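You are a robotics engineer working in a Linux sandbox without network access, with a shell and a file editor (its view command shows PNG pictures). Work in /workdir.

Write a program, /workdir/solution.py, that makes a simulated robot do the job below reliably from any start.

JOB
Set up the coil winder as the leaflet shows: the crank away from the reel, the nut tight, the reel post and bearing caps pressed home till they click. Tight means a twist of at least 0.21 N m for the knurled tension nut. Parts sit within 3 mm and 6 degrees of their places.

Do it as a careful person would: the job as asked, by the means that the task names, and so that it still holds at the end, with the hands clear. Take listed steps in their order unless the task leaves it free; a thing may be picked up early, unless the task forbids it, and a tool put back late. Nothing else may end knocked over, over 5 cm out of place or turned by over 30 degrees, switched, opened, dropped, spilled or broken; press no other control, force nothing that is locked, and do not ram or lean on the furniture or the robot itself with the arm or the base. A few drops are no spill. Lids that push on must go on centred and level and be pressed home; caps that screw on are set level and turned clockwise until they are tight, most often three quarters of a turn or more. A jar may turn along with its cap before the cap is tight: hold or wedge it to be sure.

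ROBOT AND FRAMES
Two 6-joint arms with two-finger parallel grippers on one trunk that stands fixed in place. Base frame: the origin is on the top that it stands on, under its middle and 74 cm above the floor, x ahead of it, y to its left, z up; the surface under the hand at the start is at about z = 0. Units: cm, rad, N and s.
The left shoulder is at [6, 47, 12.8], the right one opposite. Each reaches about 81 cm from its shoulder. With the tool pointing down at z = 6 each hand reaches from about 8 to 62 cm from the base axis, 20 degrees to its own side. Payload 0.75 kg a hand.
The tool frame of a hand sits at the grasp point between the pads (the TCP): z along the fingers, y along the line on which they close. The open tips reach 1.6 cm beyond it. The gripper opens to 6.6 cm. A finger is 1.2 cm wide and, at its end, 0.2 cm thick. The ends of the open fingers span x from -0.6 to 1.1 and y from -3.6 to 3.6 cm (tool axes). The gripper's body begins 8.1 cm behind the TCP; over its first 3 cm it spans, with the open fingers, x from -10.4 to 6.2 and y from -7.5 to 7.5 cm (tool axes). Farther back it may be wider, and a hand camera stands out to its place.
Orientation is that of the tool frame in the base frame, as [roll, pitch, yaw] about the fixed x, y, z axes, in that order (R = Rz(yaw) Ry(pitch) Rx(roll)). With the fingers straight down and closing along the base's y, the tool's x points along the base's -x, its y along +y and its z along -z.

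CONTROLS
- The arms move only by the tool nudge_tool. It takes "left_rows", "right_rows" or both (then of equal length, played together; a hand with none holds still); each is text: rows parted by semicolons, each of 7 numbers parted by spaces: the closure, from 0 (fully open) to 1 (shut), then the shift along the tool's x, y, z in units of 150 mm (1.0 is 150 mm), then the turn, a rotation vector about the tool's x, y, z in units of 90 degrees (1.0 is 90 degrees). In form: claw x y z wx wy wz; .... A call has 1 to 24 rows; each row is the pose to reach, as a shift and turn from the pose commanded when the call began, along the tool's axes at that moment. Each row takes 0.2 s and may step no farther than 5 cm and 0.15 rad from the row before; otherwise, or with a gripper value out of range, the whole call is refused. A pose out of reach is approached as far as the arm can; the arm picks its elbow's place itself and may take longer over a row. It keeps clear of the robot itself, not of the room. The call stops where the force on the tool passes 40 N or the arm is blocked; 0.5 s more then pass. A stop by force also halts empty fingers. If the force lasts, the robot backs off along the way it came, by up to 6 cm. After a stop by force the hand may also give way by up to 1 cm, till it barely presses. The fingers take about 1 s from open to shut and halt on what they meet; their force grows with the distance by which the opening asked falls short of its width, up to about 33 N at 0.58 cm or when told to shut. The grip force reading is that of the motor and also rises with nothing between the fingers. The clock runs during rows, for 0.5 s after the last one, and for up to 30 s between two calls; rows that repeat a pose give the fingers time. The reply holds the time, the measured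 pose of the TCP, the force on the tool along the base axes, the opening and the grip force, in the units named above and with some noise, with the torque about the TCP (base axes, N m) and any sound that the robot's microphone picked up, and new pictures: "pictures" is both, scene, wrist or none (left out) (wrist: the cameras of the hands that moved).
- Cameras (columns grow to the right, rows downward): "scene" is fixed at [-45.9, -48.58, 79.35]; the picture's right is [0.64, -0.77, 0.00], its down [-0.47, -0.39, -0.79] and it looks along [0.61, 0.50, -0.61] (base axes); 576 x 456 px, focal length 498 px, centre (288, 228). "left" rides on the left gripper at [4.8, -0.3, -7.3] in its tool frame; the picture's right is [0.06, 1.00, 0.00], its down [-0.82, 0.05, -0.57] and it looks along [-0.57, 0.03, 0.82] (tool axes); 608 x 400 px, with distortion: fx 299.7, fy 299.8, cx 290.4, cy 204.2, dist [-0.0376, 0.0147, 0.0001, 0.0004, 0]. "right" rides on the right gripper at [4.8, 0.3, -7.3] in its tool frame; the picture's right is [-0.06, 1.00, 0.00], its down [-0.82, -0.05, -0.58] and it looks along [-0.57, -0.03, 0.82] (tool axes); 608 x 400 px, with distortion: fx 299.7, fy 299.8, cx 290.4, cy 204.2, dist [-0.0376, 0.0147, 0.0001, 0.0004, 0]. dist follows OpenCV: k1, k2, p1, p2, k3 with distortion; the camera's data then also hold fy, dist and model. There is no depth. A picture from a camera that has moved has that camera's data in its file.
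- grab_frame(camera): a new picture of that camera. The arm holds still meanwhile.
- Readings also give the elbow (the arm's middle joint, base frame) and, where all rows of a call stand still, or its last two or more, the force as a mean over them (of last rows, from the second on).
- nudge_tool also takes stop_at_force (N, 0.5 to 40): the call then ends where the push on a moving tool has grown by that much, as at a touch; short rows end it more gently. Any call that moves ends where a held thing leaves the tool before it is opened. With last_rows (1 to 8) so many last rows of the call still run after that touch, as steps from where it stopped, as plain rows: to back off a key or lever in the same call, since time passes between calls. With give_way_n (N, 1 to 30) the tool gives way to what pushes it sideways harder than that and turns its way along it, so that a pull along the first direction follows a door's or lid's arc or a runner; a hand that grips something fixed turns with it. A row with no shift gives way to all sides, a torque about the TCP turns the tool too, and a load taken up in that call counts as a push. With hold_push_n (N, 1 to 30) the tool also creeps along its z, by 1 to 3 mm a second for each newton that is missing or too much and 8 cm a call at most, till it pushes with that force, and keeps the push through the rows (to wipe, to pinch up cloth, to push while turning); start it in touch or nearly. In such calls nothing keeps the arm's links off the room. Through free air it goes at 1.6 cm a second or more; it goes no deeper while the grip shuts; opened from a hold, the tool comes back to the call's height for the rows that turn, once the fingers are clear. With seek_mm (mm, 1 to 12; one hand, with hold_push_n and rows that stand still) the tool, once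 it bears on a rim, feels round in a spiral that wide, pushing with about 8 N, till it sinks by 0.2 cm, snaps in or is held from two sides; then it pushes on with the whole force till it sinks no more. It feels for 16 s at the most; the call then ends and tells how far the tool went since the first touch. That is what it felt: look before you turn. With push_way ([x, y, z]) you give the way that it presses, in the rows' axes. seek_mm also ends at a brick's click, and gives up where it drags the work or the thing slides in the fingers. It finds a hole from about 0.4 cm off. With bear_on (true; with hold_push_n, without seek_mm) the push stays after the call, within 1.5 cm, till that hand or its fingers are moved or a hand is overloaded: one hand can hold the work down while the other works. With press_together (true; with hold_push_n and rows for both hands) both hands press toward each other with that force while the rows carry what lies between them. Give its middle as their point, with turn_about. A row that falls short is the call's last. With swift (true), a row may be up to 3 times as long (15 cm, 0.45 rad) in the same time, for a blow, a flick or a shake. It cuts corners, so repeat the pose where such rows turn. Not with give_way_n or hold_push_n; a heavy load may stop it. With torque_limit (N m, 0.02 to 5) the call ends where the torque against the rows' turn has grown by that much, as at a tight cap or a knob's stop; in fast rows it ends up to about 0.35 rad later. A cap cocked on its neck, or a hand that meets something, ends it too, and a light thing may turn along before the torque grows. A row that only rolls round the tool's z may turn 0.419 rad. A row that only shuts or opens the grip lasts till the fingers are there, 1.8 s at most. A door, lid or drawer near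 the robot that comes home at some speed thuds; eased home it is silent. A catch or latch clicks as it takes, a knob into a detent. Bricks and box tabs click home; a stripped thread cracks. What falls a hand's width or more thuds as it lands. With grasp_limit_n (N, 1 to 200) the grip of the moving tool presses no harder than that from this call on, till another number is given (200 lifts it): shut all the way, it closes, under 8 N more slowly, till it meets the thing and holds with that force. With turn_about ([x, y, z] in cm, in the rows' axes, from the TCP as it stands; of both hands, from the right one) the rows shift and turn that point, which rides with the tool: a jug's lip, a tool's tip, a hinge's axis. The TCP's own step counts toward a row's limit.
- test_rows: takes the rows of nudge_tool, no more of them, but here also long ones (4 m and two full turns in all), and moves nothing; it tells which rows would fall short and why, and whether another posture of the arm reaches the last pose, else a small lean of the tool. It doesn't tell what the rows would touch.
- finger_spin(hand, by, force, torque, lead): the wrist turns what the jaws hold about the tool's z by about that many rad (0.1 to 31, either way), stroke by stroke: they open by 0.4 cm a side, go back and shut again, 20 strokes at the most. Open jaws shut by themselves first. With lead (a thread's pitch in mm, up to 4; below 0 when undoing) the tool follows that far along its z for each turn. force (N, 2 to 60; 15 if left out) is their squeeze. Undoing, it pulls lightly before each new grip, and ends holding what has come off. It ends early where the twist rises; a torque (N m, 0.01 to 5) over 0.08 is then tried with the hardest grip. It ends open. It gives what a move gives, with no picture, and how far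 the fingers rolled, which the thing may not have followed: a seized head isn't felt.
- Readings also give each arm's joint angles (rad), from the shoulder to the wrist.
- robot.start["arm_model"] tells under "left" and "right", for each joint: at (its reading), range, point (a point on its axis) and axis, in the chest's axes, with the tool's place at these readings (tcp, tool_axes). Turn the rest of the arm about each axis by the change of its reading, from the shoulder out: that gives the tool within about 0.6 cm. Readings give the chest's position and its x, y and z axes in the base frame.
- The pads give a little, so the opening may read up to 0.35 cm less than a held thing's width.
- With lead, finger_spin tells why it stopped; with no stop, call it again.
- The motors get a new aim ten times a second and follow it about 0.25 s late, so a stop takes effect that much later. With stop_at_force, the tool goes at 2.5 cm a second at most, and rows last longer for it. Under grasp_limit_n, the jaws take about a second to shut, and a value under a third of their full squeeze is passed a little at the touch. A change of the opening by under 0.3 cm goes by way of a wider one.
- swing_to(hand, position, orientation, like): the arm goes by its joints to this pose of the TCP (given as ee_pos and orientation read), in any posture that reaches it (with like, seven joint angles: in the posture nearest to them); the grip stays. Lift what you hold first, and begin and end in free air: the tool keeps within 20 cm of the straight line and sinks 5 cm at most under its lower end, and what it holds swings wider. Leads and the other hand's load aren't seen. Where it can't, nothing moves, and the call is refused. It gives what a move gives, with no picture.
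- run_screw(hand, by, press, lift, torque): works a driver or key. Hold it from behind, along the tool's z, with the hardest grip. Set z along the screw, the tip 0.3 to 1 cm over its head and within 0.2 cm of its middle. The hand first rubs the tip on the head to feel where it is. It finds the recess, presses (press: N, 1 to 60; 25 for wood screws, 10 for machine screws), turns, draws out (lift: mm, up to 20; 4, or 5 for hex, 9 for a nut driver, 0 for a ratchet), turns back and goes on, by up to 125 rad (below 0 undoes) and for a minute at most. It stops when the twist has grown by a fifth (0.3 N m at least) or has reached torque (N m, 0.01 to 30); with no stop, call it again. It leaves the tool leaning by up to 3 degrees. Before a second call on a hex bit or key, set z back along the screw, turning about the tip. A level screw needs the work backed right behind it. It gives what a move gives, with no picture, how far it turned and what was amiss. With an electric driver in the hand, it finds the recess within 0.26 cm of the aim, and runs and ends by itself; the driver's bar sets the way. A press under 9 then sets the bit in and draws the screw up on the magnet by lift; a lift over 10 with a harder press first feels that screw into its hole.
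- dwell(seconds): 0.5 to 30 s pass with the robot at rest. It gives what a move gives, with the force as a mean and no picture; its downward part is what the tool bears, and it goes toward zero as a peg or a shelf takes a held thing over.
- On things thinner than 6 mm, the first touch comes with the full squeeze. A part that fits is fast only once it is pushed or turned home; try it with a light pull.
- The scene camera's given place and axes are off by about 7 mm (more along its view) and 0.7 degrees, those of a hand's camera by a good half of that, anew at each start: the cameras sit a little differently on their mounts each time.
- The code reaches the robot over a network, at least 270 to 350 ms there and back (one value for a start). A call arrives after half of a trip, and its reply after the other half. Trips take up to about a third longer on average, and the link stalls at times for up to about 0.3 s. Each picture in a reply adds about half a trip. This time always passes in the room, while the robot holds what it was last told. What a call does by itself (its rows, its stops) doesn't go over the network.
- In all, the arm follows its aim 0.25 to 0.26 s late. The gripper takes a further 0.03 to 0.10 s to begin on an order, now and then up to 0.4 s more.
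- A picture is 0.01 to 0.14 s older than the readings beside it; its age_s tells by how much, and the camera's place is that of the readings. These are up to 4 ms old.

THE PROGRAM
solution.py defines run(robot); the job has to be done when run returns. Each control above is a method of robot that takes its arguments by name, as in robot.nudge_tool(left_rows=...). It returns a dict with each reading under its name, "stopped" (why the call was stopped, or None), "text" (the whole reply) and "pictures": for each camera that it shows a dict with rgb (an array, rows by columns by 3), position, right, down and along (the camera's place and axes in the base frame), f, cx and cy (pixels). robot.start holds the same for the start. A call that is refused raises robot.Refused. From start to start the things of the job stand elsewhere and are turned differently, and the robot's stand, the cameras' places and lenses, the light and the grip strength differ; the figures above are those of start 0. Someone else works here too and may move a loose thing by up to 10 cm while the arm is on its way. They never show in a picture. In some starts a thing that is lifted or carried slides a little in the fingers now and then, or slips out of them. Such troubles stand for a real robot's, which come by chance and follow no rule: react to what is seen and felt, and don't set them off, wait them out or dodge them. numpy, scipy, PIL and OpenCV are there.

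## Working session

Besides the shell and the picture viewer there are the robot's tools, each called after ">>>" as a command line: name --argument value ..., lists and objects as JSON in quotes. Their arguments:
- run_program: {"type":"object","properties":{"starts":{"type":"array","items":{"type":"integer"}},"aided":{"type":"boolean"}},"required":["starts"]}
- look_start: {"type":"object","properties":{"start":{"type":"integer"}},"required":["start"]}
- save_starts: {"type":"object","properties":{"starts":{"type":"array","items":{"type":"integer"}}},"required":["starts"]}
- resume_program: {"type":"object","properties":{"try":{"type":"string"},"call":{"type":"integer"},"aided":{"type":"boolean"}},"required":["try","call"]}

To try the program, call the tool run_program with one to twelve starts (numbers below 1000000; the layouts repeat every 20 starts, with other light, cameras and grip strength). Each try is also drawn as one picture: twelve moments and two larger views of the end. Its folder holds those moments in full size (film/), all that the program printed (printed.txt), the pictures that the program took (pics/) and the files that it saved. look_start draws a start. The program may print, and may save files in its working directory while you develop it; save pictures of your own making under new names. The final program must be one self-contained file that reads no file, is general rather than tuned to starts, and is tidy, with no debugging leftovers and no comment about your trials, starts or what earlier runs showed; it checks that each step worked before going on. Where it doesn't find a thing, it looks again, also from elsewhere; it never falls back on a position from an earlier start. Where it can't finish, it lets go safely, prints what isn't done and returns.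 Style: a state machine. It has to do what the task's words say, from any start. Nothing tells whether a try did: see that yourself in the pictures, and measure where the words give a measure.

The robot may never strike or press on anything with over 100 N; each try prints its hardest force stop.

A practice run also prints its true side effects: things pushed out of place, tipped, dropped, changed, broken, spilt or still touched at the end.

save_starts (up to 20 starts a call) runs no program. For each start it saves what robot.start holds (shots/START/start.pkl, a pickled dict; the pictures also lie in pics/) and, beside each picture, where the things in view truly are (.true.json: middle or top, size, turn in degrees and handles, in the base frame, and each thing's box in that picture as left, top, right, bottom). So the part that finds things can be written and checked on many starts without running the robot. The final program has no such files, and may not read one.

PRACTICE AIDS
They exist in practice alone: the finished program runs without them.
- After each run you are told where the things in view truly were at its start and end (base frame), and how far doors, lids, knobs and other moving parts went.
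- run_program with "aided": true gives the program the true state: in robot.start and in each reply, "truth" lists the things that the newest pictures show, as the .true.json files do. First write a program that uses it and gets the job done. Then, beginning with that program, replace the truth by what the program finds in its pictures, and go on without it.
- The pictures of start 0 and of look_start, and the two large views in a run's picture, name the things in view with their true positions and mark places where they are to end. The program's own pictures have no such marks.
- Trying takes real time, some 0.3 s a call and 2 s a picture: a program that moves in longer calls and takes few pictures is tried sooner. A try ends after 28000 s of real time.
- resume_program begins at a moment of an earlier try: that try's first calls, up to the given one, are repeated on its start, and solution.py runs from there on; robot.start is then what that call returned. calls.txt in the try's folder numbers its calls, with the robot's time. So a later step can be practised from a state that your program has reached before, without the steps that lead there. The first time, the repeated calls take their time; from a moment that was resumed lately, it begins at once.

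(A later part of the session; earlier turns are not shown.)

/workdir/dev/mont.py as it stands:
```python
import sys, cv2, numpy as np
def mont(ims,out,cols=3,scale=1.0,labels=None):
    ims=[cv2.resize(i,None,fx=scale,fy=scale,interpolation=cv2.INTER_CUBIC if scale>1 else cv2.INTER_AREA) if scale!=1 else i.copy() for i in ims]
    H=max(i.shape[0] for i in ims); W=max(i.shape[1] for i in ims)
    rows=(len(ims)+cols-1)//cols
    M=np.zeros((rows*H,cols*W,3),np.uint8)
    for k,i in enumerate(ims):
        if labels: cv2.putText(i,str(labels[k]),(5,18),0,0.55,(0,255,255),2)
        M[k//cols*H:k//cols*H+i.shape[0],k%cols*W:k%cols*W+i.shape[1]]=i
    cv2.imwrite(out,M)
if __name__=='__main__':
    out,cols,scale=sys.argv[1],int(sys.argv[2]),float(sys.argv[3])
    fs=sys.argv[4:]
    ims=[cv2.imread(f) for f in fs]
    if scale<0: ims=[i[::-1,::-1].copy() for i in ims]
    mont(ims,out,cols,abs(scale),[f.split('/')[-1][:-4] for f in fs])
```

```bash
cd /workdir && cat src/b_camera.py; cat dev/tfind.py; cat dev/sub.py; cat dev/build.py; ls dev
```

```text
# ------------------------------------------------------------------------------------ pictures

class Lens:
    """Projection between a hand camera's own frame and its picture."""

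    def __init__(self, picture):
        self.focal = np.array([picture["f"], picture.get("fy", picture["f"])])
        self.centre = np.array([picture["cx"], picture["cy"]]) - 0.5
        self.dist = np.array(picture.get("dist", np.zeros(5)), float)
        self.shape = picture["rgb"].shape[:2]

    def project(self, points):
        flat = np.clip(points[..., :2] / np.maximum(points[..., 2:], 0.2), -3, 3)
        x, y = flat[..., 0], flat[..., 1]
        k1, k2, p1, p2, k3 = self.dist
        r2 = np.minimum(x * x + y * y, 2.0)
        gain = 1 + r2 * (k1 + r2 * (k2 + r2 * k3))
        bent = np.stack([x * gain + 2 * p1 * x * y + p2 * (r2 + 2 * x * x),
                         y * gain + 2 * p2 * x * y + p1 * (r2 + 2 * y * y)], -1)
        return bent * self.focal + self.centre

    def ray(self, pixels):
        pixels = np.asarray(pixels, float)
        rays = np.ones(pixels.shape[:-1] + (3,))
        rays[..., :2] = (pixels - self.centre) / self.focal
        for _ in range(3):
            rays[..., :2] += (pixels - self.project(rays)) / self.focal
        return unit(rays)


def sample(image, pixels):
    """Bilinear samples of an image, zero outside it."""
    flat = np.asarray(pixels, np.float32).reshape(-1, 2)
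    grid = np.zeros((len(flat) // 1024 + 1, 1024, 2), np.float32)
    grid.reshape(-1, 2)[:len(flat)] = flat
    values = cv2.remap(image, grid, None, cv2.INTER_LINEAR)
    return values.reshape((-1,) + image.shape[2:])[:len(flat)].reshape(pixels.shape[:-1] + image.shape[2:])


def edge_normals(lens, points, tangents):
    """Pixels of edge points given in the camera's frame, and the edges' normals in the picture."""
    pixels = lens.project(points)
    along = unit(lens.project(points + 0.01 * tangents) - pixels)
    return pixels, np.stack([along[:, 1], -along[:, 0]], -1)


def edge_peaks(image, pixels, normals, reach, keep=3):
    """The strongest colour steps within `reach` pixels along each normal: offsets and heights."""
    offsets = np.arange(-reach - 1.5, reach + 1.6, 0.5)
    along = np.stack([-normals[:, 1], normals[:, 0]], -1)[:, None]
    line = pixels[:, None] + offsets[:, None] * normals[:, None]
    profile = sum(sample(image, line + side * along).astype(np.float32) for side in (-1, 0, 1)) / 3
    slope = norm(profile[:, 2:] - profile[:, :-2])
    before, at, after = slope[:, :-2], slope[:, 1:-1], slope[:, 2:]
    height = np.where((at >= before) & (at > after), at, 0)
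    place = offsets[2:-2] + 0.25 * (before - after) / np.minimum(before - 2 * at + after, -1e-6)
    best = np.argsort(-height * np.exp(-0.5 * (offsets[2:-2] / reach) ** 2), axis=1)[:, :keep]
    return np.take_along_axis(place, best, 1), np.take_along_axis(height, best, 1)


def ramp(value, low, high):
    return np.clip((value - low) / (high - low), 0, 1)


def tones(rgb):
    """Redness, yellowness and brightness as logarithms, which light and colour cast only shift."""
    red, green, blue = np.moveaxis(np.log(rgb.astype(np.float32) + 8), -1, 0)
    return np.stack([red - green, green - blue, green], -1)


def colour_maps(image, wood):
    """How well each pixel suits each material, from 0 to 255; `wood` holds the bench top's tones."""
    red, yellow, light = np.moveaxis(tones(image) - wood, -1, 0)
    blue = ramp(yellow, -0.45, -0.6)
    green = ramp(red - 0.65 * np.minimum(yellow, 0), -0.17, -0.3)
    grey = ramp(yellow, -0.08, -0.2) * (1 - blue) * (1 - green)
    metal = ramp(red + yellow, -0.03, -0.13) * (1 - blue) * (1 - green)
    brass = ramp(yellow - np.maximum(red, 0), 0.14, 0.26)
    orange = ramp(red - 0.25 * yellow, 0.14, 0.24)
    plain = (1 - brass) * (1 - orange)
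    maps = dict(blue=blue, green=green, metal=metal, brass=brass, orange=orange,
                white=grey * ramp(light, -0.4, 0.25), black=grey * ramp(light, 0, -0.5),
                cork=plain * ramp(red + yellow, -0.06, 0.2),
                wood=plain * (1 - grey) * (1 - blue) * (1 - green) * ramp(light, -1.2, -0.8))
    return {name: (255 * share).astype(np.uint8) for name, share in maps.items()}


# Outline of the finger on the tool's +y side as its camera sees it, y counted from the pad:
# two points of the outer edge, the two corners of the tip, and a point of the inner edge.
FINGER_OUTLINE = np.array([[1.14, 0.811, 0.16], [0.852, 0.183, 1.6], [0.897, -0.007, 1.6],
                           [-0.131, -0.012, 1.6], [-1.899, 0.485, -3.22]])
FULL_OPENING = 6.6


def finger_outline(side, opening):
    return (FINGER_OUTLINE + opening / 2 * Y) * [1, side, 1]


class View:
    """A picture of a hand camera with the joint angles at which it was taken."""

    def __init__(self, arm, rgb, q, opening):
        self.arm, self.lens, self.q, self.opening = arm, arm.lens, q, opening
        self.image = cv2.GaussianBlur(np.ascontiguousarray(rgb, np.uint8), (0, 0), 0.7)
        self.update()

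    def update(self):
        """Takes the camera's pose, and the area its fingers leave free, from the arm's model."""
        model = self.arm.model
        self.tool = model.tool(self.q)
        self.pose = self.tool @ model.mount
        rows, columns = self.lens.shape
        self.free = np.zeros(self.lens.shape, np.uint8)
        self.free[2:-2, 2:-2] = 255
        for side in (-1, 1):
            outer, top, _, corner, inner = pixels = self.lens.project(
                model.mount.inv()(finger_outline(side, self.opening)))
            shoulder = outer + (outer - top) * 28 / max(outer[1] - top[1], 1)
            border = columns * (0.5 + side)
            shape = np.vstack([[border, shoulder[1]], shoulder, pixels, corner + 3 * (inner - corner),
                               [border, 2 * rows]]).round().astype(np.int32)
            cv2.fillPoly(self.free, [shape], 0)
            cv2.polylines(self.free, [shape], True, 0, 5)

    @cached_property
    def colours(self):
        return colour_maps(self.image, self.arm.wood)

    def local(self, points):
        return (points - self.pose.p) @ self.pose.R

    def project(self, points):
        return self.lens.project(self.local(points))

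    def shows(self, points):
        local = self.local(points)
        return (sample(self.free, self.lens.project(local)) == 255) & (local[..., 2] > 2)

    def on_plane(self, pixels, height):
        rays = self.lens.ray(pixels) @ self.pose.R.T
        return self.pose.p + rays * ((height - self.pose.p[2]) / np.minimum(rays[..., 2:], -0.05))


@dataclass
class Fit:
    """A shape's pose as fitted to pictures; `support` is the share of its edges that were found."""
    pose: Pose
    support: float
    count: int
    information: np.ndarray


MIN_EDGE = 3.0
FREE = np.array([3, 3, 3, 0.2, 0.2, 0.2])


def match_edges(shape, pose, view, reach, hidden):
    """Edge offsets found in one view, and their derivative by a step of the shape's pose."""
    points, tangents = shape.edges(pose.inv()(view.pose.p))
    points, tangents = pose(points), tangents @ pose.R.T
    local = view.local(points)
    pixels, normals = edge_normals(view.lens, local, tangents @ view.pose.R)
    use = local[:, 2] > 2
    for side in (-1, 0, 1):
        use &= sample(view.free, pixels + side * min(reach, 4) * normals) == 255
    if hidden and use.any():
        use[use] = ~hidden(points[use], view)
    points, local, pixels, normals = points[use], local[use], pixels[use], normals[use]
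    offsets, heights = edge_peaks(view.image, pixels, normals, reach)
    slope = np.c_[normals, -(normals * local[:, :2]).sum(1) / local[:, 2]] * view.lens.focal[0] / local[:, 2:]
    slope = slope @ view.pose.R.T
    return offsets, heights, np.c_[slope, np.cross(points - pose.p, slope)]


def edge_support(found, slope):
    """The share of edges found, with half the say for the direction in which the fewest were."""
    across = (unit(slope[:, :2]) @ circle(1, count=24)[:12, :2].T) ** 4
    return float(found.mean() + ((found @ across + found.mean()) / (across.sum(0) + 1)).min()) / 2


def fit_shape(shape, guess, views, sigma, reaches=(4, 2), hidden=None, axes=np.eye(3), start=None):
    """Fits a shape's edges to views. `sigma` tells how far, along and about `axes`, `guess` may be off."""
    both = np.kron(np.eye(2), axes)
    stiffness = both @ np.diag(np.asarray(sigma, float) ** -2) @ both.T
    pose, support, count, information = start or guess, 0.0, 0, np.zeros((6, 6))
    for reach in reaches:
        matches = [match_edges(shape, pose, view, reach, hidden) for view in views]
        offsets, heights, slope = (np.concatenate(parts) for parts in zip(*matches))
        count = len(offsets)
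        if count < 8:
            return Fit(pose, 0.0, count, np.zeros((6, 6)))
        trust = np.where(heights > MIN_EDGE, heights / (heights + 12), 0)
        trust *= heights / (heights.max(1, keepdims=True) + 1e-9)
        strayed, step = pose.minus(guess), np.zeros(6)
        for spread in np.geomspace(0.7 * reach, max(0.2 * reach, 0.6), 6):
            misses = offsets - (slope @ step)[:, None]
            weights = trust * np.exp(-0.5 * (misses / spread) ** 2)
            weights /= (weights.sum(1, keepdims=True) + 0.3) * max(spread, 0.8) ** 2
            information = slope.T @ (slope * weights.sum(1)[:, None])
            pull = slope.T @ (weights * misses).sum(1) - stiffness @ (strayed + step)
            step += np.linalg.solve(information + stiffness, pull)
        support = edge_support(((abs(misses) < max(0.2 * reach, 1.0)) & (trust > 0.1)).any(1), slope)
        pose = pose.moved(step)
    return Fit(pose, support, count, information)
from replay import *
a=sys.argv[1:]; 
for s in NUM[int(a[0][1:])::2] if a[0][0]=='h' else map(int,a):
    d=ds(s); c=d['crew']; b=c.bench; t0=time.time(); V=d['V']
    if os.environ.get('SURVEY'): V=V[:12]+V[20:32]
    c.look_for_parts(V,BENCH_AREA); o=''; t1=time.time(); b.clutter=Clutter(b,V)
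    core._dump(c,f'/tmp/A{s}.pkl')
    for p in sorted(b.parts,key=lambda p:KINDS.index(p.kind)):
        t=min(d['T'],key=lambda t:norm(p.middle-t['centre'])); e=norm(p.middle-t['centre']); ok=t['name']==p.kind.name and e<2.2 and (p.kind is MANDREL or abs(p.pose.tilt/DEG-t['tilt'])<5)
        if not ok or p.likeness<0.72: o+=f" {p.kind.name[-4:]} {p.likeness:.2f}"+('' if ok else f" WRONG[{t['name'][-6:]} {e:.1f} t{p.pose.tilt/DEG:.0f} {p.middle.round()}]")
    print(s,round(t1-t0),round(time.time()-t1),o,[k.name for k in b.missing()],flush=True)
def sub(p,*pairs):
    s=open(p).read()
    for a,b in pairs:
        assert a in s,(p,a); s=s.replace(a,b)
    open(p,'w').write(s)
def cut(p,a,b,new):
    s=open(p).read(); i=s.index(a); j=s.index(b,i+1) if b else len(s); open(p,'w').write(s[:i]+new+s[j:])
def S(f,a,b): sub(f'/workdir/src/{f}.py',(a,b))
def C(f,a,b,new): cut(f'/workdir/src/{f}.py',a,b,new)
import glob,sys,re
def core(): return ''.join(open(f).read() for f in sorted(glob.glob('/workdir/src/*.py')))
def dev(): return core()+''.join('\n\n'+open(f'/workdir/dev/{f}.py').read() for f in('logger','harness'))
if __name__=='__main__':
    s=core(); open('/workdir/dev/core.py','w').write(dev()+'\ndef note(*a,**k): pass\ndef show(*a,**k): pass\ndef truth(*a): return ""\nundump=_undump\n')
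    if sys.argv[1:]==['final']:
        open('/workdir/solution.py','w').write(''.join(l for l in s.splitlines(True) if not l.rstrip().endswith('#dev')))
    elif sys.argv[1:2]==['dev']:
        open('/workdir/solution.py','w').write(dev()+'\n'+'\n'.join(sys.argv[2:])+'\n')
build.py
calls.py
colstat.py
core.py
d20.pkl
d22.pkl
d25.pkl
d30.pkl
d33.pkl
d37.pkl
d39.pkl
d8.pkl
dims.py
errfit.py
exp1.py
exp2.py
exp3.py
exp4.py
exp5.py
fingerfit.py
fingerfit2.py
harness.py
ins.py
lg.py
lib0.py
load.py
logger.py
mk.py
mont.py
off.py
pl.py
platefit.py
replay.py
selffit.py
simctl.py
stiff.py
sub.py
sweep.npy
sweep2.npy
tfind.py
timing.py
tland.py
tplan.py
vfind.py
```

```bash
cd /workdir; cat /tmp/o0; cat n; cat dev/ins.py
```

```text
0 13 1  []
2 40 1   pin 0.59 post 0.59 llar 0.63  nut 0.64 ight 0.67 []
5 10 1  ller 0.72  nut 0.71 []
10 39 1  ller 0.70 post 0.68 ight 0.64 []
17 20 1  post 0.65 []
44 10 1  []
48 11 1  []
51 10 1  []
54 16 1   pin 0.69 ller 0.64 llar 0.70  nut 0.68 []
56 12 1   nut 0.60 []
42 21 1   pin 0.61 post 0.62 llar 0.71  nut 0.71 []
#!/bin/sh
# n RUN FROM TO [grep -v pattern]
awk -v a=$2 -v b=$3 '$1>=a && $1<=b' /workdir/runs/$1/notes.txt | grep -v " > ${4:+\|$4}" | sed 's/  */ /g; s/\[ /[/g; s/ \]/]/g' | cut -c1-${W:-170}
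from lg import *
run=sys.argv[1]; a,b=int(sys.argv[2]),int(sys.argv[3]); L=readlog(run)
f=[f for f in sorted(glob.glob(f'/workdir/runs/{run}/ck/*insert.pkl')) if int(os.path.basename(f)[:4])<=a][-1]; j=core.undump(f,None); arm=j.move.arm; h=arm.name
for i in range(a,b+1):
    n,k,r=L[i]; arm.read(r); row=np.array(k.get(h+'_rows','0 0 0 0 0 0 0').split(';')[-1].split(),float)
    print(i,((arm.tool@arm.held).minus(j.seat)*MM).round(1),'cmd',(arm.tool.R@row[1:4]*150).round(1),'F',r[h+'_force'],r.get('heard',''),arm.q.round(2) if i==a else '')
```

```bash
cd /workdir && cat dev/harness.py dev/logger.py; ls runs | tail -30
```

```text
MM=np.array([10,10,10,57.3,57.3,57.3])
_T={}
def truth(part):
    r=_R[0]; c=[t for t in r.truth if t['name']==part.kind.name] or [t for t in r.alltruth if t['name']==part.kind.name]
    if not c: return ''
    t=min(c,key=lambda t:norm(part.middle-t['centre'])); return f"T{(np.array(t['centre'])-part.middle)*10} y{t['yaw']} t{t.get('tilt')}"
def _dump(obj,name,skip=None):
    class P(pickle.Pickler):
        def persistent_id(s,o):
            if isinstance(o,Logged): return 'robot'
            if skip is not None and o is skip: return 'clutter'
            if isinstance(o,np.ndarray) and o.ndim==3 and o.dtype==np.uint8 and skip is not None: return 'pic'
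            if isinstance(o,Kind): return 'kind '+o.name
            if isinstance(o,Step): return f'step {LEAFLET.index(o)}'
            if isinstance(o,type) and globals().get(o.__name__) is o and o.__module__==Pose.__module__: return 'class '+o.__name__
    with open(name,'wb') as f: P(f).dump(obj)
def _undump(path,robot):
    class U(pickle.Unpickler):
        def persistent_load(s,p):
            if p=='robot': return robot
            if p=='pic': return None
            if p=='clutter': return _undump(os.path.dirname(path)+'/clutter.pkl',robot)
            if p.startswith('kind '): return [k for k in KINDS if k.name==p[5:]][0]
            if p.startswith('step '): return LEAFLET[int(p[5:])]
            return globals()[p[6:]]
    return U(open(path,'rb')).load()
def checkpoint(job,state):
    os.makedirs('ck',exist_ok=True)
    if job.bench.clutter:
        if not os.path.exists('ck/clutter.pkl'): _dump(job.bench.clutter,'ck/clutter.pkl')
        _dump(job,f'ck/{_R[0].n:04d}_{state.__name__}.pkl',job.bench.clutter)
    note('>',state.__name__,f'cpu {time.process_time():.0f}')
    if STOP and STOP(job,state): raise SystemExit
def resume(robot,job,state):
    if not RESUME: return job,state
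    old=_undump(RESUME,robot); name=os.path.basename(RESUME)[:-4]; robot.n=int(name[:4])
    for k,v in job.__dict__.items(): old.__dict__.setdefault(k,v)
    for a in old.arms:
        for k,v in [b for b in job.arms if b.name==a.name][0].__dict__.items(): a.__dict__.setdefault(k,v)
    return old,getattr(old,name[5:])
RESUME=STOP=None
_run=run
def run(robot):
    r=Logged(robot)
    if RESUME:
        first=pickle.load(open(os.path.dirname(RESUME)+'/../start.pkl','rb')); r.start=first
    pickle.dump(dict(r.start),open('start.pkl','wb'))
    try: _run(r)
    except SystemExit: pass
import pickle, time, traceback, os, sys
class Logged:
    def __init__(s,robot):
        _R[0]=s; s._r=robot; s.start=robot.start; s.Refused=robot.Refused; s._f=open('log2.pkl','wb'); s.n=0; s.last=robot.start; s.truth=list(robot.start.get('truth',[])); s.alltruth=list(s.truth); s._put('start',{},robot.start)
    def _put(s,name,k,r):
        r=dict(r); r['pictures']={h:{a:b for a,b in p.items() if a!='rgb'} for h,p in (r.get('pictures') or {}).items()}
        pickle.dump((name,k,r),s._f); s._f.flush()
    def __getattr__(s,name):
        if name.startswith('_'): raise AttributeError(name)
        f=getattr(s._r,name)
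        def call(**k):
            r=f(**k); s.n+=1; s.last=r; s._put(name,k,r)
            if r.get('pictures'): s.truth=r.get('truth',[]); s.alltruth+=s.truth
            if r.get('heard'): note('HEARD',r['heard'])
            return r
        return call
_R=[None]
np.set_printoptions(precision=2,suppress=True,linewidth=250)
def note(*a):
    r=_R[0]
    with open('notes.txt','a') as f: print(r.n,f"{r.last['t']:.0f}s",*[f'{x:.2f}' if isinstance(x,float) else x for x in a],file=f)
def show(tag,view,*items):
    with open('shown.pkl','ab') as f: pickle.dump(dict(n=_R[0].n,tag=tag,arm=view.arm.name,q=view.q,opening=view.opening,png=cv2.imencode('.png',view.image)[1],poses=[(p.p,p.R) for _,p in items],truth=_R[0].truth),f)
    os.makedirs('dbg',exist_ok=True); im=cv2.resize(np.ascontiguousarray(view.image[...,::-1]),None,fx=2,fy=2,interpolation=cv2.INTER_CUBIC)
    for (shape,pose),col in zip(items,itertools.cycle([(0,255,0),(255,0,255),(0,255,255),(255,255,0)])):
        pts=pose(shape.edges(pose.inv()(view.pose.p))[0]); pts=pts[view.shows(pts)]
        for p in view.project(pts)*2+0.5: cv2.circle(im,(int(p[0]*8),int(p[1]*8)),6,col,-1,cv2.LINE_AA,3)
    cv2.imwrite(f"dbg/{_R[0].n:04d}_{len(os.listdir('dbg')):02d}_{tag.replace(' ','_')}.jpg",im[::-1,::-1],[cv2.IMWRITE_JPEG_QUALITY,90])
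015_start8
016_start8
017_start8
018_start8
019_start0
019_start1
019_start10
019_start13
019_start17
019_start19
019_start2
019_start3
019_start5
019_start7
020_start0
020_start1
020_start2
021_start42
021_start44
021_start46
021_start48
021_start49
021_start51
021_start52
021_start53
021_start54
021_start55
021_start56
021_start58
022_start9
```

```bash
cd /workdir && (./py dev/tfind.py h1 >/tmp/o1 2>&1 &) ; for s in 1 2 3 7; do echo == $s; grep -h "== plan\|sunk\|SETBACK\|HEARD" runs/019_start$s/notes.txt | awk '{ if ($3=="==") printf "\n%s %s %s %s: ", $1,$5,$6,$7; else if ($3=="sunk") printf "%s ", $4; else if ($3=="HEARD") printf "[%s] ",$4; else printf "{%s} ", $0}'; echo; done
```

```text
== 1

43 guide pin left: -0.01 
69 guide pin right: 0.02 
95 guide roller right: 3.28 1.99 -0.09 
128 guide roller right: -0.10 
162 reel post left: [snap] 0.00 
189 cork brake disc: -0.06 
222 copper wire reel: 1.73 0.01 
258 blue collar left: -0.10 
285 knurled tension nut: 0.02 
412 winder upright left: -0.01 
438 winder upright left: -0.16 
463 crank mandrel right: 0.02 
490 bearing cap right: {493 950s SETBACK pick the fingers did not get round the bearing cap} 
501 bearing cap right: {504 987s SETBACK pick the fingers did not get round the bearing cap} 
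512 bearing cap right: {515 1024s SETBACK pick the fingers did not get round the bearing cap} 
523 bearing cap right: {526 1060s SETBACK pick the fingers did not get round the bearing cap} 
== 2

59 guide pin left: -0.01 
84 guide pin left: 1.36 1.39 -0.23 
125 guide roller left: -0.07 
152 guide roller right: -0.03 
184 reel post left: [snap] -0.02 
211 cork brake disc: -0.03 
247 copper wire reel: 0.01 
280 blue collar left: -0.10 
333 knurled tension nut: 0.01 
463 winder upright left: -0.03 
491 winder upright left: 
511 winder upright right: -0.07 
538 crank mandrel right: 0.21 
564 bearing cap right: [snap] -0.01 
588 bearing cap left: 
608 bearing cap right: [snap] -0.00 
== 3

43 guide pin left: 0.00 
69 guide pin left: 0.01 
94 guide roller left: -0.10 
121 guide roller right: -0.13 
155 reel post left: 1.28 [snap] -0.08 
184 cork brake disc: -0.06 
221 copper wire reel: -0.00 
253 blue collar left: -0.12 
280 knurled tension nut: 0.04 
409 winder upright right: 0.02 
== 7

47 guide pin left: 0.02 
72 guide pin left: -0.02 
97 guide roller right: -0.06 
124 guide roller right: -0.09 
157 reel post left: 1.35 1.49 1.45 1.38 1.22 1.17 1.16 1.14 {243 481s SETBACK insert the reel post did not go into its seat} 
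258 reel post left: 
263 reel post left: 1.28 0.06 [snap] 
293 cork brake disc: -0.16 
328 copper wire reel: 5.13 4.66 3.21 
373 blue collar left: -0.08 
400 knurled tension nut: 0.01 
531 winder upright left: 0.01 
582 winder upright left: 
587 winder upright left: 
593 winder upright left: 
599 winder upright left: 
```

```bash
cd /workdir && ./n 019_start3 395 480 | tail -22; cat runs/019_start3/printed.txt | tail; echo; ./n 019_start7 326 373 ; ./n 019_start7 545 700 | head -60;  cat runs/019_start7/printed.txt | tail
```

```text
426 826s settled [-0.12 0.16 -0.05 -0.07 0.03 0.09]
433 834s sunk 0.02 [0.18 0.24 0.18 0.22 -0.13 0.12] [1.6, 2.3, 11.9] 0
434 835s pressed [0.23 0.3 0.19 0.34 -0.13 0.12] [-2.7, -4.5, 2.5] 0
438 841s check 0.95 164 [0.16 -0.11 -0.18 -0.05 -0.45 0.18] T[-1.87 -2.3 0.] y90.0 t0
438 841s lose winder upright [49.34 11.97 0.8]
438 841s has bearing cap 0.87 [38.68 -5.14 0.9] 0.00 T[-2.83 -3.61 0.] y72.0 t0
438 841s has crank mandrel 0.85 [33.47 -27.86 3.] 90.01 T[-3.65 -12.36 0.04] y-90.0 t8
438 841s has bearing cap 0.69 [10.53 -30.63 0.9] 0.00 T[-3.26 -1.73 0.01] y54.0 t0
438 841s has bearing cap 0.87 [38.68 -5.14 0.9] 0.00 T[-2.83 -3.61 0.] y72.0 t0
438 841s has crank mandrel 0.85 [33.47 -27.86 3.] 90.01 T[-3.65 -12.36 0.04] y-90.0 t8
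438 841s has bearing cap 0.69 [10.53 -30.63 0.9] 0.00 T[-3.26 -1.73 0.01] y54.0 t0
462 905s has bearing cap 0.87 [38.68 -5.14 0.9] 0.00 T[-2.83 -3.61 0.] y72.0 t0
462 905s has crank mandrel 0.85 [33.47 -27.86 3.] 90.01 T[-3.65 -12.36 0.04] y-90.0 t8
462 905s has bearing cap 0.69 [10.53 -30.63 0.9] 0.00 T[-3.26 -1.73 0.01] y54.0 t0
462 905s has winder upright 0.53 [49.29 11.94 0.8] 90.00 T[-92.89 -44.42 31.01] y118.0 t0
462 905s lose winder upright [49.29 11.94 0.8]
462 905s has bearing cap 0.87 [38.68 -5.14 0.9] 0.00 T[-2.83 -3.61 0.] y72.0 t0
462 905s has crank mandrel 0.85 [33.47 -27.86 3.] 90.01 T[-3.65 -12.36 0.04] y-90.0 t8
462 905s has bearing cap 0.69 [10.53 -30.63 0.9] 0.00 T[-3.26 -1.73 0.01] y54.0 t0
462 905s has bearing cap 0.87 [38.68 -5.14 0.9] 0.00 T[-2.83 -3.61 0.] y72.0 t0
462 905s has crank mandrel 0.85 [33.47 -27.86 3.] 90.01 T[-3.65 -12.36 0.04] y-90.0 t8
462 905s has bearing cap 0.69 [10.53 -30.63 0.9] 0.00 T[-3.26 -1.73 0.01] y54.0 t0
No way was found to take the winder upright; looking again.
No way was found to take the winder upright; looking again.
No way was found to take the winder upright; looking again.
Not done: winder upright, crank mandrel, bearing cap, bearing cap

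328 646s check 0.88 109 [-0.16 -0.5 -1.11 -0.95 -0.52 0.01] T[3.86 -1.4 0.] y47.0 t0
328 646s == plan copper wire reel left -1.12 5.60 6.60 lean 0.00 0.00 True [28.41 8.74 3.6]
329 652s look 0.81 201 [-0.88 -0.28 -0.02 0.01 0. 0.] T[8.91 -2.63 0.02] y102.0 t0
335 660s between 0.71 170 [-0.06 0.04 -0.05 0. -0. 0.] T[8.91 -2.63 0.02] y102.0 t0
337 663s closed 5.45 23.20 [1.3 -0.41 0.64 -0.3 -0.31 -0.12]
339 669s expected T[3.99 -2.14 -0.01] y48.0 t1 lean 0.06 [0. 0. -1.] 5.45
339 669s held [0.54 0.68 0.8 0.68 0.47 0.5 0.33 0.33 0.24] [0.03 0.14 0.27 -0.39 0.27 -0.04]
339 669s plate 1.00 83 [-0.04 0.2 -0. 0. 0. -0.01]
343 674s settled [0.57 0.49 -0.45 0.1 0.06 0.15]
348 680s sunk 5.13 [-0.15 1.12 51.31 -0.48 -0.55 0.02] [1.1, -0.5, 0.0] 0
351 685s sunk 4.66 [-0.21 0.26 46.59 -0.65 -0.58 -0.02] [-3.5, 4.2, 0.2] 0
356 692s sunk 3.21 [-0.35 0.25 32.11 -0.57 -0.49 0.03] [1.4, -2.5, -0.1] 0
369 709s pressed [0.12 -0.68 0.08 -0.57 -0.38 -0.22] [4.9, -8.0, 0.6] 0
373 716s check 0.85 197 [-0.09 0.24 -0.19 0.53 0.01 -0.03] T[3.86 -1.4 0.] y47.0 t0
373 716s == plan blue collar left 2.07 3.20 4.80 lean 0.00 0.00 True [28.41 8.74 7.6]
546 1028s settled [-0.15 -0.18 -0.26 0.21 0.12 0.09]
552 1035s sunk 0.01 [-0.17 0.34 0.06 -0.2 -0.17 0.04] [-1.3, 5.7, 6.7] 0
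553 1037s pressed [0.02 0.03 0.05 -0.19 -0.17 0.04] [-1.2, 2.8, 1.8] 0
557 1044s check 0.94 172 [0.34 0.11 0.65 -0.03 -0.36 0.04] T[3.15 -1.01 0.] y-90.0 t0
557 1044s lose winder upright [55.78 58.01 0.8]
557 1044s has bearing cap 0.84 [38.74 -11.6 0.9] 0.00 T[1.62 -1.98 -0.02] y85.0 t0
557 1044s has bearing cap 0.84 [39.16 -1.06 0.9] 0.00 T[2.42 -2.45 -0.03] y-113.0 t0
557 1044s has crank mandrel 0.83 [33.01 -28. 3.] 90.00 T[0.89 -10.97 0.02] y-90.0 t8
557 1044s has bearing cap 0.84 [38.74 -11.6 0.9] 0.00 T[1.62 -1.98 -0.02] y85.0 t0
557 1044s has bearing cap 0.84 [39.16 -1.06 0.9] 0.00 T[2.42 -2.45 -0.03] y-113.0 t0
557 1044s has crank mandrel 0.83 [33.01 -28. 3.] 90.00 T[0.89 -10.97 0.02] y-90.0 t8
582 1109s has bearing cap 0.84 [38.74 -11.6 0.9] 0.00 T[1.62 -1.98 -0.02] y85.0 t0
582 1109s has bearing cap 0.84 [39.16 -1.06 0.9] 0.00 T[2.42 -2.45 -0.03] y-113.0 t0
582 1109s has crank mandrel 0.83 [33.01 -28. 3.] 90.00 T[0.89 -10.97 0.02] y-90.0 t8
582 1109s has winder upright 0.81 [41.63 26.82 3.9] 0.01 T[5.65 -2.17 0.02] y137.0 t0
582 1109s == plan winder upright left 0.48 4.00 5.60 lean 20.01 20.00 True [23.37 -12.3 0.8]
583 1117s look 0.16 229 [-1.53 1.92 -0.03 0. -0.01 0.12] T[7.19 -4.09 0.04] y137.0 t0
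583 1117s lose winder upright [41.63 26.82 3.9]
587 1132s has bearing cap 0.84 [38.74 -11.6 0.9] 0.00 T[1.62 -1.98 -0.02] y85.0 t0
587 1132s has bearing cap 0.84 [39.16 -1.06 0.9] 0.00 T[2.42 -2.45 -0.03] y-113.0 t0
587 1132s has crank mandrel 0.83 [33.01 -28. 3.] 90.00 T[0.89 -10.97 0.02] y-90.0 t8
587 1132s has winder upright 0.80 [41.61 26.86 3.88] 0.01 T[5.93 -2.57 0.17] y137.0 t0
587 1132s == plan winder upright left 0.48 4.00 5.60 lean 19.99 20.00 True [23.37 -12.3 0.8]
589 1140s look 0.18 229 [-1.1 0.66 -0.02 0. -0. -0.48] T[7.04 -3.23 0.19] y137.0 t0
589 1140s lose winder upright [41.61 26.86 3.88]
593 1156s has bearing cap 0.84 [38.74 -11.6 0.9] 0.00 T[1.62 -1.98 -0.02] y85.0 t0
593 1156s has bearing cap 0.84 [39.16 -1.06 0.9] 0.00 T[2.42 -2.45 -0.03] y-113.0 t0
593 1156s has crank mandrel 0.83 [33.01 -28. 3.] 90.00 T[0.89 -10.97 0.02] y-90.0 t8
593 1156s has winder upright 0.78 [41.6 26.85 3.88] 0.01 T[5.98 -2.54 0.16] y137.0 t0
593 1156s == plan winder upright left 0.48 4.00 5.60 lean 19.99 20.00 True [23.37 -12.3 0.8]
595 1164s look 0.17 229 [-0.83 0.97 -0.03 0. -0.01 -0.73] T[6.81 -3.5 0.18] y137.0 t0
595 1164s lose winder upright [41.6 26.85 3.88]
599 1179s has bearing cap 0.84 [38.74 -11.6 0.9] 0.00 T[1.62 -1.98 -0.02] y85.0 t0
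599 1179s has bearing cap 0.84 [39.16 -1.06 0.9] 0.00 T[2.42 -2.45 -0.03] y-113.0 t0
599 1179s has crank mandrel 0.83 [33.01 -28. 3.] 90.00 T[0.89 -10.97 0.02] y-90.0 t8
599 1179s has winder upright 0.76 [41.61 26.85 3.89] 0.00 T[5.92 -2.53 0.14] y137.0 t0
599 1179s == plan winder upright left 0.48 4.00 5.60 lean 20.00 20.00 True [23.37 -12.3 0.8]
601 1187s look 0.17 229 [-1.21 0.72 -0.03 0.01 -0.01 -1.12] T[7.14 -3.25 0.17] y137.0 t0
601 1187s lose winder upright [41.61 26.85 3.89]
605 1202s has bearing cap 0.84 [38.74 -11.6 0.9] 0.00 T[1.62 -1.98 -0.02] y85.0 t0
605 1202s has bearing cap 0.84 [39.16 -1.06 0.9] 0.00 T[2.42 -2.45 -0.03] y-113.0 t0
605 1202s has crank mandrel 0.83 [33.01 -28. 3.] 90.00 T[0.89 -10.97 0.02] y-90.0 t8
605 1202s has winder upright 0.76 [41.61 26.86 3.88] 0.01 T[5.93 -2.56 0.18] y137.0 t0
Setback in state insert: the reel post did not go into its seat
No way was found to take the winder upright; looking again.
Not done: winder upright, crank mandrel, bearing cap, bearing cap
```

```bash
cd /workdir && ./py dev/ins.py 019_start7 339 370; ./py dev/ins.py 019_start7 168 184
```

```text
339 [-2.  -1.2 79.7  0.8 -0.1  0.1] cmd [-348.1 -173.2   93.9] F [-5.6, 10.1, -5.8]  [ 1.06  0.32  1.37 -0.02  1.41 -0.01]
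340 [-0.5  0.8 73.9  0.5  0.6  0.1] cmd [-0.6  4.1  1.5] F [6.7, -13.5, -1.3]  
341 [ 0.1  0.8 70.5  0.3  0.3  0. ] cmd [-0.  -0.2 -1.1] F [9.3, -16.5, -2.1]  
342 [ 0.1  0.9 70.7  0.3  0.3  0. ] cmd [-0.4 -0.4 -0.6] F [8.6, -14.2, -3.9]  
343 [ 0.5  0.6 69.1  0.1  0.1  0.1] cmd [-0.3 -0.3 -1.9] F [9.3, -15.3, -3.0]  
344 [ 0.2  1.8 64.5  0.2 -0.1  0. ] cmd [ -0.6  -0.  -11. ] F [5.2, -8.9, -1.4]  
345 [ 0.9  0.2 62.2 -0.2 -0.2 -0. ] cmd [-0.2  0.1 -4.5] F [4.5, -6.9, 0.3]  
346 [ 0.5  1.  58.9 -0.2 -0.2 -0. ] cmd [-0.6 -0.2 -4.7] F [2.6, -4.8, -0.4]  
347 [ 0.2  1.  53.6 -0.3 -0.4  0. ] cmd [ 0.1  0.4 -6.8] F [2.1, -4.0, -0.3]  
348 [ 0.3  0.8 51.3 -0.5 -0.5  0. ] cmd [-0.2  0.1 -4.3] F [1.1, -0.5, 0.0]  
349 [-0.1  1.9 49.  -0.2 -0.5  0.1] cmd [-0.6  1.9 10. ] F [7.7, -14.3, -1.8]  
350 [-0.   1.5 48.4 -0.3 -0.7  0.1] cmd [ 0.2  0.1 -4.8] F [5.3, -11.1, -0.7]  
351 [ 0.2 -0.2 46.5 -0.7 -0.6 -0. ] cmd [ 0.9 -4.  -9.5] F [-3.5, 4.2, 0.2]  
352 [-0.3  0.7 44.3 -0.4 -0.7 -0.2] cmd [-1.9  3.7  7.3] F [8.1, -14.0, -2.1]  
353 [-0.4  0.7 42.1 -0.5 -0.9 -0.3] cmd [-0.2 -0.2 -4.7] F [0.0, -0.3, -7.5]  
354 [ 0.4 -0.3 38.3 -0.3 -0.3 -0.3] cmd [ 2.1 -3.5 -8.6] F [-6.9, 11.1, -5.3]  
355 [-0.   0.  34.  -0.5 -0.5 -0.2] cmd [-1.7  2.3 -6.5] F [0.5, -1.0, -1.3]  
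356 [ 0.  -0.2 32.1 -0.6 -0.5  0. ] cmd [ 0.   0.1 -3. ] F [1.4, -2.5, -0.1]  
357 [-0.3  0.6 30.6 -0.4 -0.5 -0.1] cmd [-1.6  2.3  6. ] F [5.9, -9.7, -4.1]  
358 [-0.   0.4 29.6 -0.5 -0.6 -0.2] cmd [ 0.2 -0.1 -4.1] F [-0.7, 2.0, -5.2]  
359 [ 0.4 -0.4 27.3 -0.7 -0.5 -0.2] cmd [ 3.  -5.1 -4.2] F [-3.3, 5.5, 0.2]  
360 [ 0.4 -0.8 25.  -0.6 -0.4 -0.2] cmd [-1.5  2.1 -4.7] F [-1.2, 0.3, 1.0]  
361 [ 0.2 -0.7 21.5 -0.6 -0.4 -0.2] cmd [-0.5  1.1 -3.4] F [-0.3, -1.1, 1.4]  
362 [ 0.4 -0.5 18.8 -0.7 -0.4 -0.2] cmd [-0.1  0.1 -3.5] F [-0.8, -0.8, 1.3]  
363 [ 0.3 -0.7 16.4 -0.6 -0.4 -0.2] cmd [ 0.6 -1.2 -1.3] F [-1.0, 2.4, 0.3]  
364 [ 0.2 -0.7 13.1 -0.6 -0.4 -0.2] cmd [-0.9  1.2 -3.8] F [0.0, 0.2, 1.6]  
365 [ 0.3 -0.7  9.8 -0.7 -0.5 -0.2] cmd [-0.1 -0.  -3.2] F [0.8, -1.6, 1.4]  
366 [ 0.3 -0.6  6.4 -0.7 -0.5 -0.2] cmd [-0.3  0.1 -4.8] F [-0.2, -1.0, 0.9]  
367 [ 0.5 -0.8  2.3 -0.7 -0.5 -0.2] cmd [-0.1 -0.1 -3.4] F [1.0, 0.9, -0.1]  
368 [ 0.3 -0.9  0.1 -0.6 -0.4 -0.2] cmd [-0.2  0.1 -3.6] F [0.6, -1.2, 6.9]  
369 [ 0.1 -0.7  0.1 -0.6 -0.4 -0.2] cmd [-0.6  0.8  5.5] F [4.9, -8.0, 0.6]  
370 [ 0.2 -0.5  0.3 -0.6 -0.4 -0.2] cmd [ 1.9 -2.8  7.8] F [5.1, -9.6, -5.6]  
168 [-0.1  0.3 28.2  0.6 -0.1  0.1] cmd [-109.    31.6    3.5] F [7.6, -12.0, -2.7]  [ 1.06  0.35  1.48 -0.02  1.27 -0.02]
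169 [-0.9  0.9 25.7  0.6  0.1  0.1] cmd [ 0.4  0.6 -3.8] F [7.0, -13.5, -1.5]  
170 [-0.7  0.4 20.8  0.   0.1 -0.3] cmd [ 0.2  0.1 -3.9] F [8.3, -13.4, -1.8]  
171 [ 0.  -0.  20.8 -0.2 -0.1 -0. ] cmd [ 0.9 -1.2 -6.4] F [-1.3, 1.1, -3.2]  
172 [ 0.9 -1.  20.7 -0.4 -0.3 -0. ] cmd [-1.4  1.5 -6.1] F [0.2, -1.1, 3.7]  
173 [-0.4 -0.  18.5 -0.3  0.1 -0.1] cmd [-0.7  0.4 -2.9] F [-0.2, -0.6, 2.9]  
174 [-0.2  0.1 16.8 -0.2  0.1 -0.1] cmd [ 0.6 -0.4 -1.5] F [-1.5, 1.0, 1.8]  
175 [ 0.   0.2 14.2 -0.2 -0.  -0.1] cmd [-0.6  0.6 -2.4] F [-1.1, 2.9, 1.4]  
176 [ 0.2  0.1 13.5 -0.1 -0.1 -0.1] cmd [-0.2  0.  -2.6] F [1.8, -3.3, 4.2]  
177 [ 0.3  0.2 13.4 -0.1 -0.1 -0.1] cmd [-0.1  0.6  9. ] F [2.6, -4.8, -3.0]  
178 [ 0.2  0.2 13.4 -0.1 -0.1 -0.1] cmd [ 0.7 -0.7 -2.8] F [5.0, -9.1, 3.1]  
179 [ 0.3  0.3 13.4 -0.1 -0.1 -0.1] cmd [ 0.7 -1.1  3.3] F [4.4, -6.0, -1.3]  
180 [-0.3  1.3 27.8  0.2  0.2 -0.3] cmd [ 1.7 -2.1 22.6] F [1.9, -2.4, -8.0]  
181 [-1.6  2.8 26.1  0.1  0.3 -0.3] cmd [-3.2  3.  -6.8] F [7.2, -13.2, -1.0]  
182 [-0.8  2.5 22.6 -0.1  0.   0.3] cmd [ -0.7   0.  -11.9] F [2.2, -2.2, 0.1]  
183 [-0.5  1.5 22.5 -0.1 -0.3  0.2] cmd [ 0.7 -3.1 -0.4] F [-1.7, 3.8, 0.8]  
184 [-1.4  0.8 19.  -0.1 -0.1 -0.1] cmd [-1.9  2.  -6.2] F [0.3, -0.8, 2.6]  
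```

```bash
cd /workdir && grep -h "SETBACK" runs/019_start{13,10,0}/notes.txt | head -20; grep -h -A4 " foot " runs/019_start*/notes.txt | grep "foot\|look\|plan" | cut -c1-200 | head -30; cat /tmp/o1; cat dev/lg.py | head -30; cat dev/tplan.py
```

```text
114 285s SETBACK insert a pose is out of the left arm's reach
116 289s SETBACK insert a pose is out of the left arm's reach
118 292s SETBACK insert a pose is out of the left arm's reach
120 296s SETBACK insert a pose is out of the left arm's reach
122 300s SETBACK insert a pose is out of the left arm's reach
124 303s SETBACK insert a pose is out of the left arm's reach
126 307s SETBACK insert a pose is out of the left arm's reach
128 310s SETBACK insert a pose is out of the left arm's reach
130 314s SETBACK insert a pose is out of the left arm's reach
132 318s SETBACK insert a pose is out of the left arm's reach
134 322s SETBACK insert a pose is out of the left arm's reach
136 325s SETBACK insert a pose is out of the left arm's reach
104 264s SETBACK insert a pose is out of the right arm's reach
180 394s SETBACK choose the left arm has no clear way
184 403s SETBACK choose the left arm has no clear way
188 412s SETBACK choose the left arm has no clear way
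192 421s SETBACK choose the left arm has no clear way
196 430s SETBACK choose the left arm has no clear way
200 438s SETBACK choose the left arm has no clear way
157 353s SETBACK choose the left arm has no clear way
162 364s foot [0.83, 0.78, 0.4, 0.39, 0.37, 0.37, 0.29, 0.41, 0.83] [-19.2, -19.3, 1.7, 0.9, 26.4, 27.5, 37.1, -29.9, -19.3] 65
162 364s == plan reel post left -1.17 1.20 2.80 lean 0.02 0.00 True [28.36  8.5   0.9 ]
162 364s > look cpu 42
163 371s look 0.76 208 [ 0.15  0.47 -0.01 -0.01  0.    0.  ] T[ 4.06  0.94 -1.18] y-110.0 t0
155 351s foot [0.69, 0.68, 0.52, 0.35, 0.45, 0.43, 0.54, 0.65, 0.7] [-26.8, -31.6, 5.2, 34.8, 28.7, 28.7, 24.5, 23.5, 23.5] 136
155 351s == plan winder upright right 50 4.00 5.60 lean 10.03 10.00 False [14. -9.  0.]
155 351s > look cpu 52
156 355s look 0.78 229 [-0.22  0.42 -0.01 -0.   -0.01  0.2 ] T[ 0.46 -4.68  0.02] y-89.0 t0
179 403s foot [0.7, 0.69, 0.64, 0.32, 0.36, 0.44, 0.44, 0.56, 0.71] [24.0, 23.9, 23.7, 18.1, 18.0, 9.9, 5.6, -10.2, -25.1] 156
186 432s foot [0.76, 0.72, 0.4, 0.29, 0.4, 0.49, 0.48, 0.79, 0.75] [-23.6, -25.0, -23.0, 40.2, 28.8, 27.1, 26.3, 23.7, 23.5] 143
193 462s foot [0.69, 0.61, 0.42, 0.35, 0.42, 0.49, 0.51, 0.72, 0.67] [-24.9, -34.3, 6.0, 38.2, 29.0, 27.7, 27.4, 23.8, 23.7] 143
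203 510s foot [0.64, 0.64, 0.39, 0.31, 0.44, 0.47, 0.52, 0.65, 0.67] [-24.8, -23.6, -1.1, 37.4, 28.9, 27.3, 27.0, 23.7, 23.7] 156
210 540s foot [0.76, 0.76, 0.51, 0.4, 0.51, 0.44, 0.51, 0.76, 0.73] [-24.1, -24.0, 20.6, 38.5, 28.8, 28.2, 26.0, 23.6, 23.4] 143
217 569s foot [0.71, 0.61, 0.38, 0.35, 0.48, 0.45, 0.52, 0.7, 0.71] [-23.4, -26.0, 5.7, 38.9, 29.0, 27.4, 26.5, 23.8, 23.6] 148
158 376s foot [0.62, 0.62, 0.36, 0.35, 0.32, 0.44, 0.38, 0.39, 0.59] [-18.4, -19.9, -1.9, -0.6, 29.0, 32.6, -44.0, -34.0, -20.1] 95
158 376s == plan reel post left -1.17 1.20 2.80 lean 0.02 0.00 True [24.58  8.19  0.9 ]
158 376s > look cpu 57
159 384s look 0.79 208 [ 0.57 -0.77 -0.    0.01 -0.01 -0.  ] T[-7.91  6.04  0.66] y160.0 t0
244 510s foot [0.74, 0.71, 0.37, 0.34, 0.43, 0.28, 0.37, 0.4, 0.74] [-12.1, -12.1, 17.2, 18.6, 20.7, -39.9, -31.7, -25.0, -11.8] 96
244 510s == plan reel post left -1.19 1.20 2.80 lean 0.01 0.00 True [24.58  8.19  0.9 ]
244 510s > look cpu 61
245 518s look 0.80 208 [-0.54 -0.17 -0.01 -0.01 -0.   -0.  ] T[-7.51  3.29 -1.33] y168.0 t0
184 432s foot [0.6, 0.61, 0.41, 0.31, 0.37, 0.35, 0.38, 0.38, 0.56] [14.4, 14.4, 33.6, -38.5, -39.1, -32.7, -13.4, 4.5, 14.4] 85
184 432s == plan reel post left -1.19 1.20 2.80 lean 0.01 0.00 True [28.87 18.59  0.9 ]
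184 432s > look cpu 54
186 442s look 0.79 208 [ 0.57 -0.45  0.01  0.    0.01  0.  ] T[-4.35  0.2   0.43] y17.0 t0
155 354s foot [0.57, 0.55, 0.33, 0.33, 0.33, 0.3, 0.36, 0.29, 0.52] [-3.7, -2.9, 19.0, 20.2, 30.3, 44.9, -32.1, -26.5, -3.8] 59
155 354s == plan reel post left -1.19 1.20 2.80 lean 0.02 0.00 True [28.93  8.86  0.9 ]
155 354s > look cpu 48
156 361s look 0.76 208 [-0.03 -0.01 -0.   -0.   -0.    0.  ] T[-0.59 -1.84 -0.33] y83.0 t0
1 12 1  []
3 11 1   nut 0.65  cap 0.72 []
7 11 1   nut 0.69 []
13 33 1   pin 0.66  pin 0.60  nut 0.71 []
19 12 1  []
46 12 1   nut 0.66 []
49 13 1  ight 0.70 []
52 10 1  drel 0.72 []
55 19 1  post 0.72 disc 0.71  nut 0.68 drel 0.67 []
58 13 1  post 0.71 []
53 32 1   pin 0.67  nut 0.72 []
import sys; sys.path.insert(0,'/workdir/dev')
import pickle, glob, json, re, os
from core import *
from mont import mont
np.set_printoptions(precision=3,suppress=True,linewidth=200)
def rdir(run): return glob.glob(f'/workdir/runs/{run}')[0]
def readlog(run,pics=False):
    d=rdir(run); L=[]; f=open(d+'/log2.pkl','rb')
    while True:
        try: L.append(pickle.load(f))
        except Exception: break
    if pics:
        F={h:sorted(glob.glob(f'{d}/pics/*_{h}.png'),key=lambda s:int(os.path.basename(s).split('_')[0])) for h in('left','right','scene')}
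        for n,k,r in L:
            for h,p in r['pictures'].items():
                if F[h]: p['file']=F[h].pop(0); p['rgb']=cv2.imread(p['file'])[...,::-1]
    return L
import core
class NS:
    def __init__(s,**k): s.__dict__.update(k)
def crop(v,c,size,out=300,draw=None):
    px=v.project(np.array(c,float)); s=out/(size*300/v.local(np.array(c,float))[2]); A=np.array([[-s,0,out/2+s*px[0]],[0,-s,out/2+s*px[1]]])
    im=cv2.warpAffine(np.ascontiguousarray(v.image[...,::-1]),A,(out,out),flags=cv2.INTER_CUBIC)
    for pts,col in draw or []:
        if len(pts):
            for p in v.project(pts)@A[:,:2].T+A[:,2]: cv2.circle(im,(int(p[0]*8),int(p[1]*8)),5,col,-1,cv2.LINE_AA,3)
    return im
def ck(run,name):
    f=sorted(glob.glob(f'/workdir/runs/{run}/ck/*{name}*.pkl'))[0]; return core.undump(f,None)
def cpic(b,extra=()):
from load import *
for s in [int(a) for a in sys.argv[1:]]:
    d,arms,b=bench_of(s); o=''
    for st in LEAFLET:
        for i in range(4):
            t=time.time(); m=cheapest(plan(b,arms,p,st) for p in b.parts if p.kind is st.kind and not p.fitted)
            if not m: o+=f' {st.kind.name[-4:]} NONE;'; break
            o+=f" {m.part.kind.name[-4:]} {m.arm.name[0]} {m.cost:.1f} {180-(m.source@m.hold).tilt/DEG:.0f}/{180-(m.target@m.hold).tilt/DEG:.0f}"+(f' ({time.time()-t:.0f}s)' if time.time()-t>4 else '')+(';' if m.to_seat else f' ->{m.target.p.round().astype(int)} t{m.target.tilt/DEG:.0f}')
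            m.part.pose=m.target
            if m.to_seat: m.part.fitted=True; break
    print(s,o)
```

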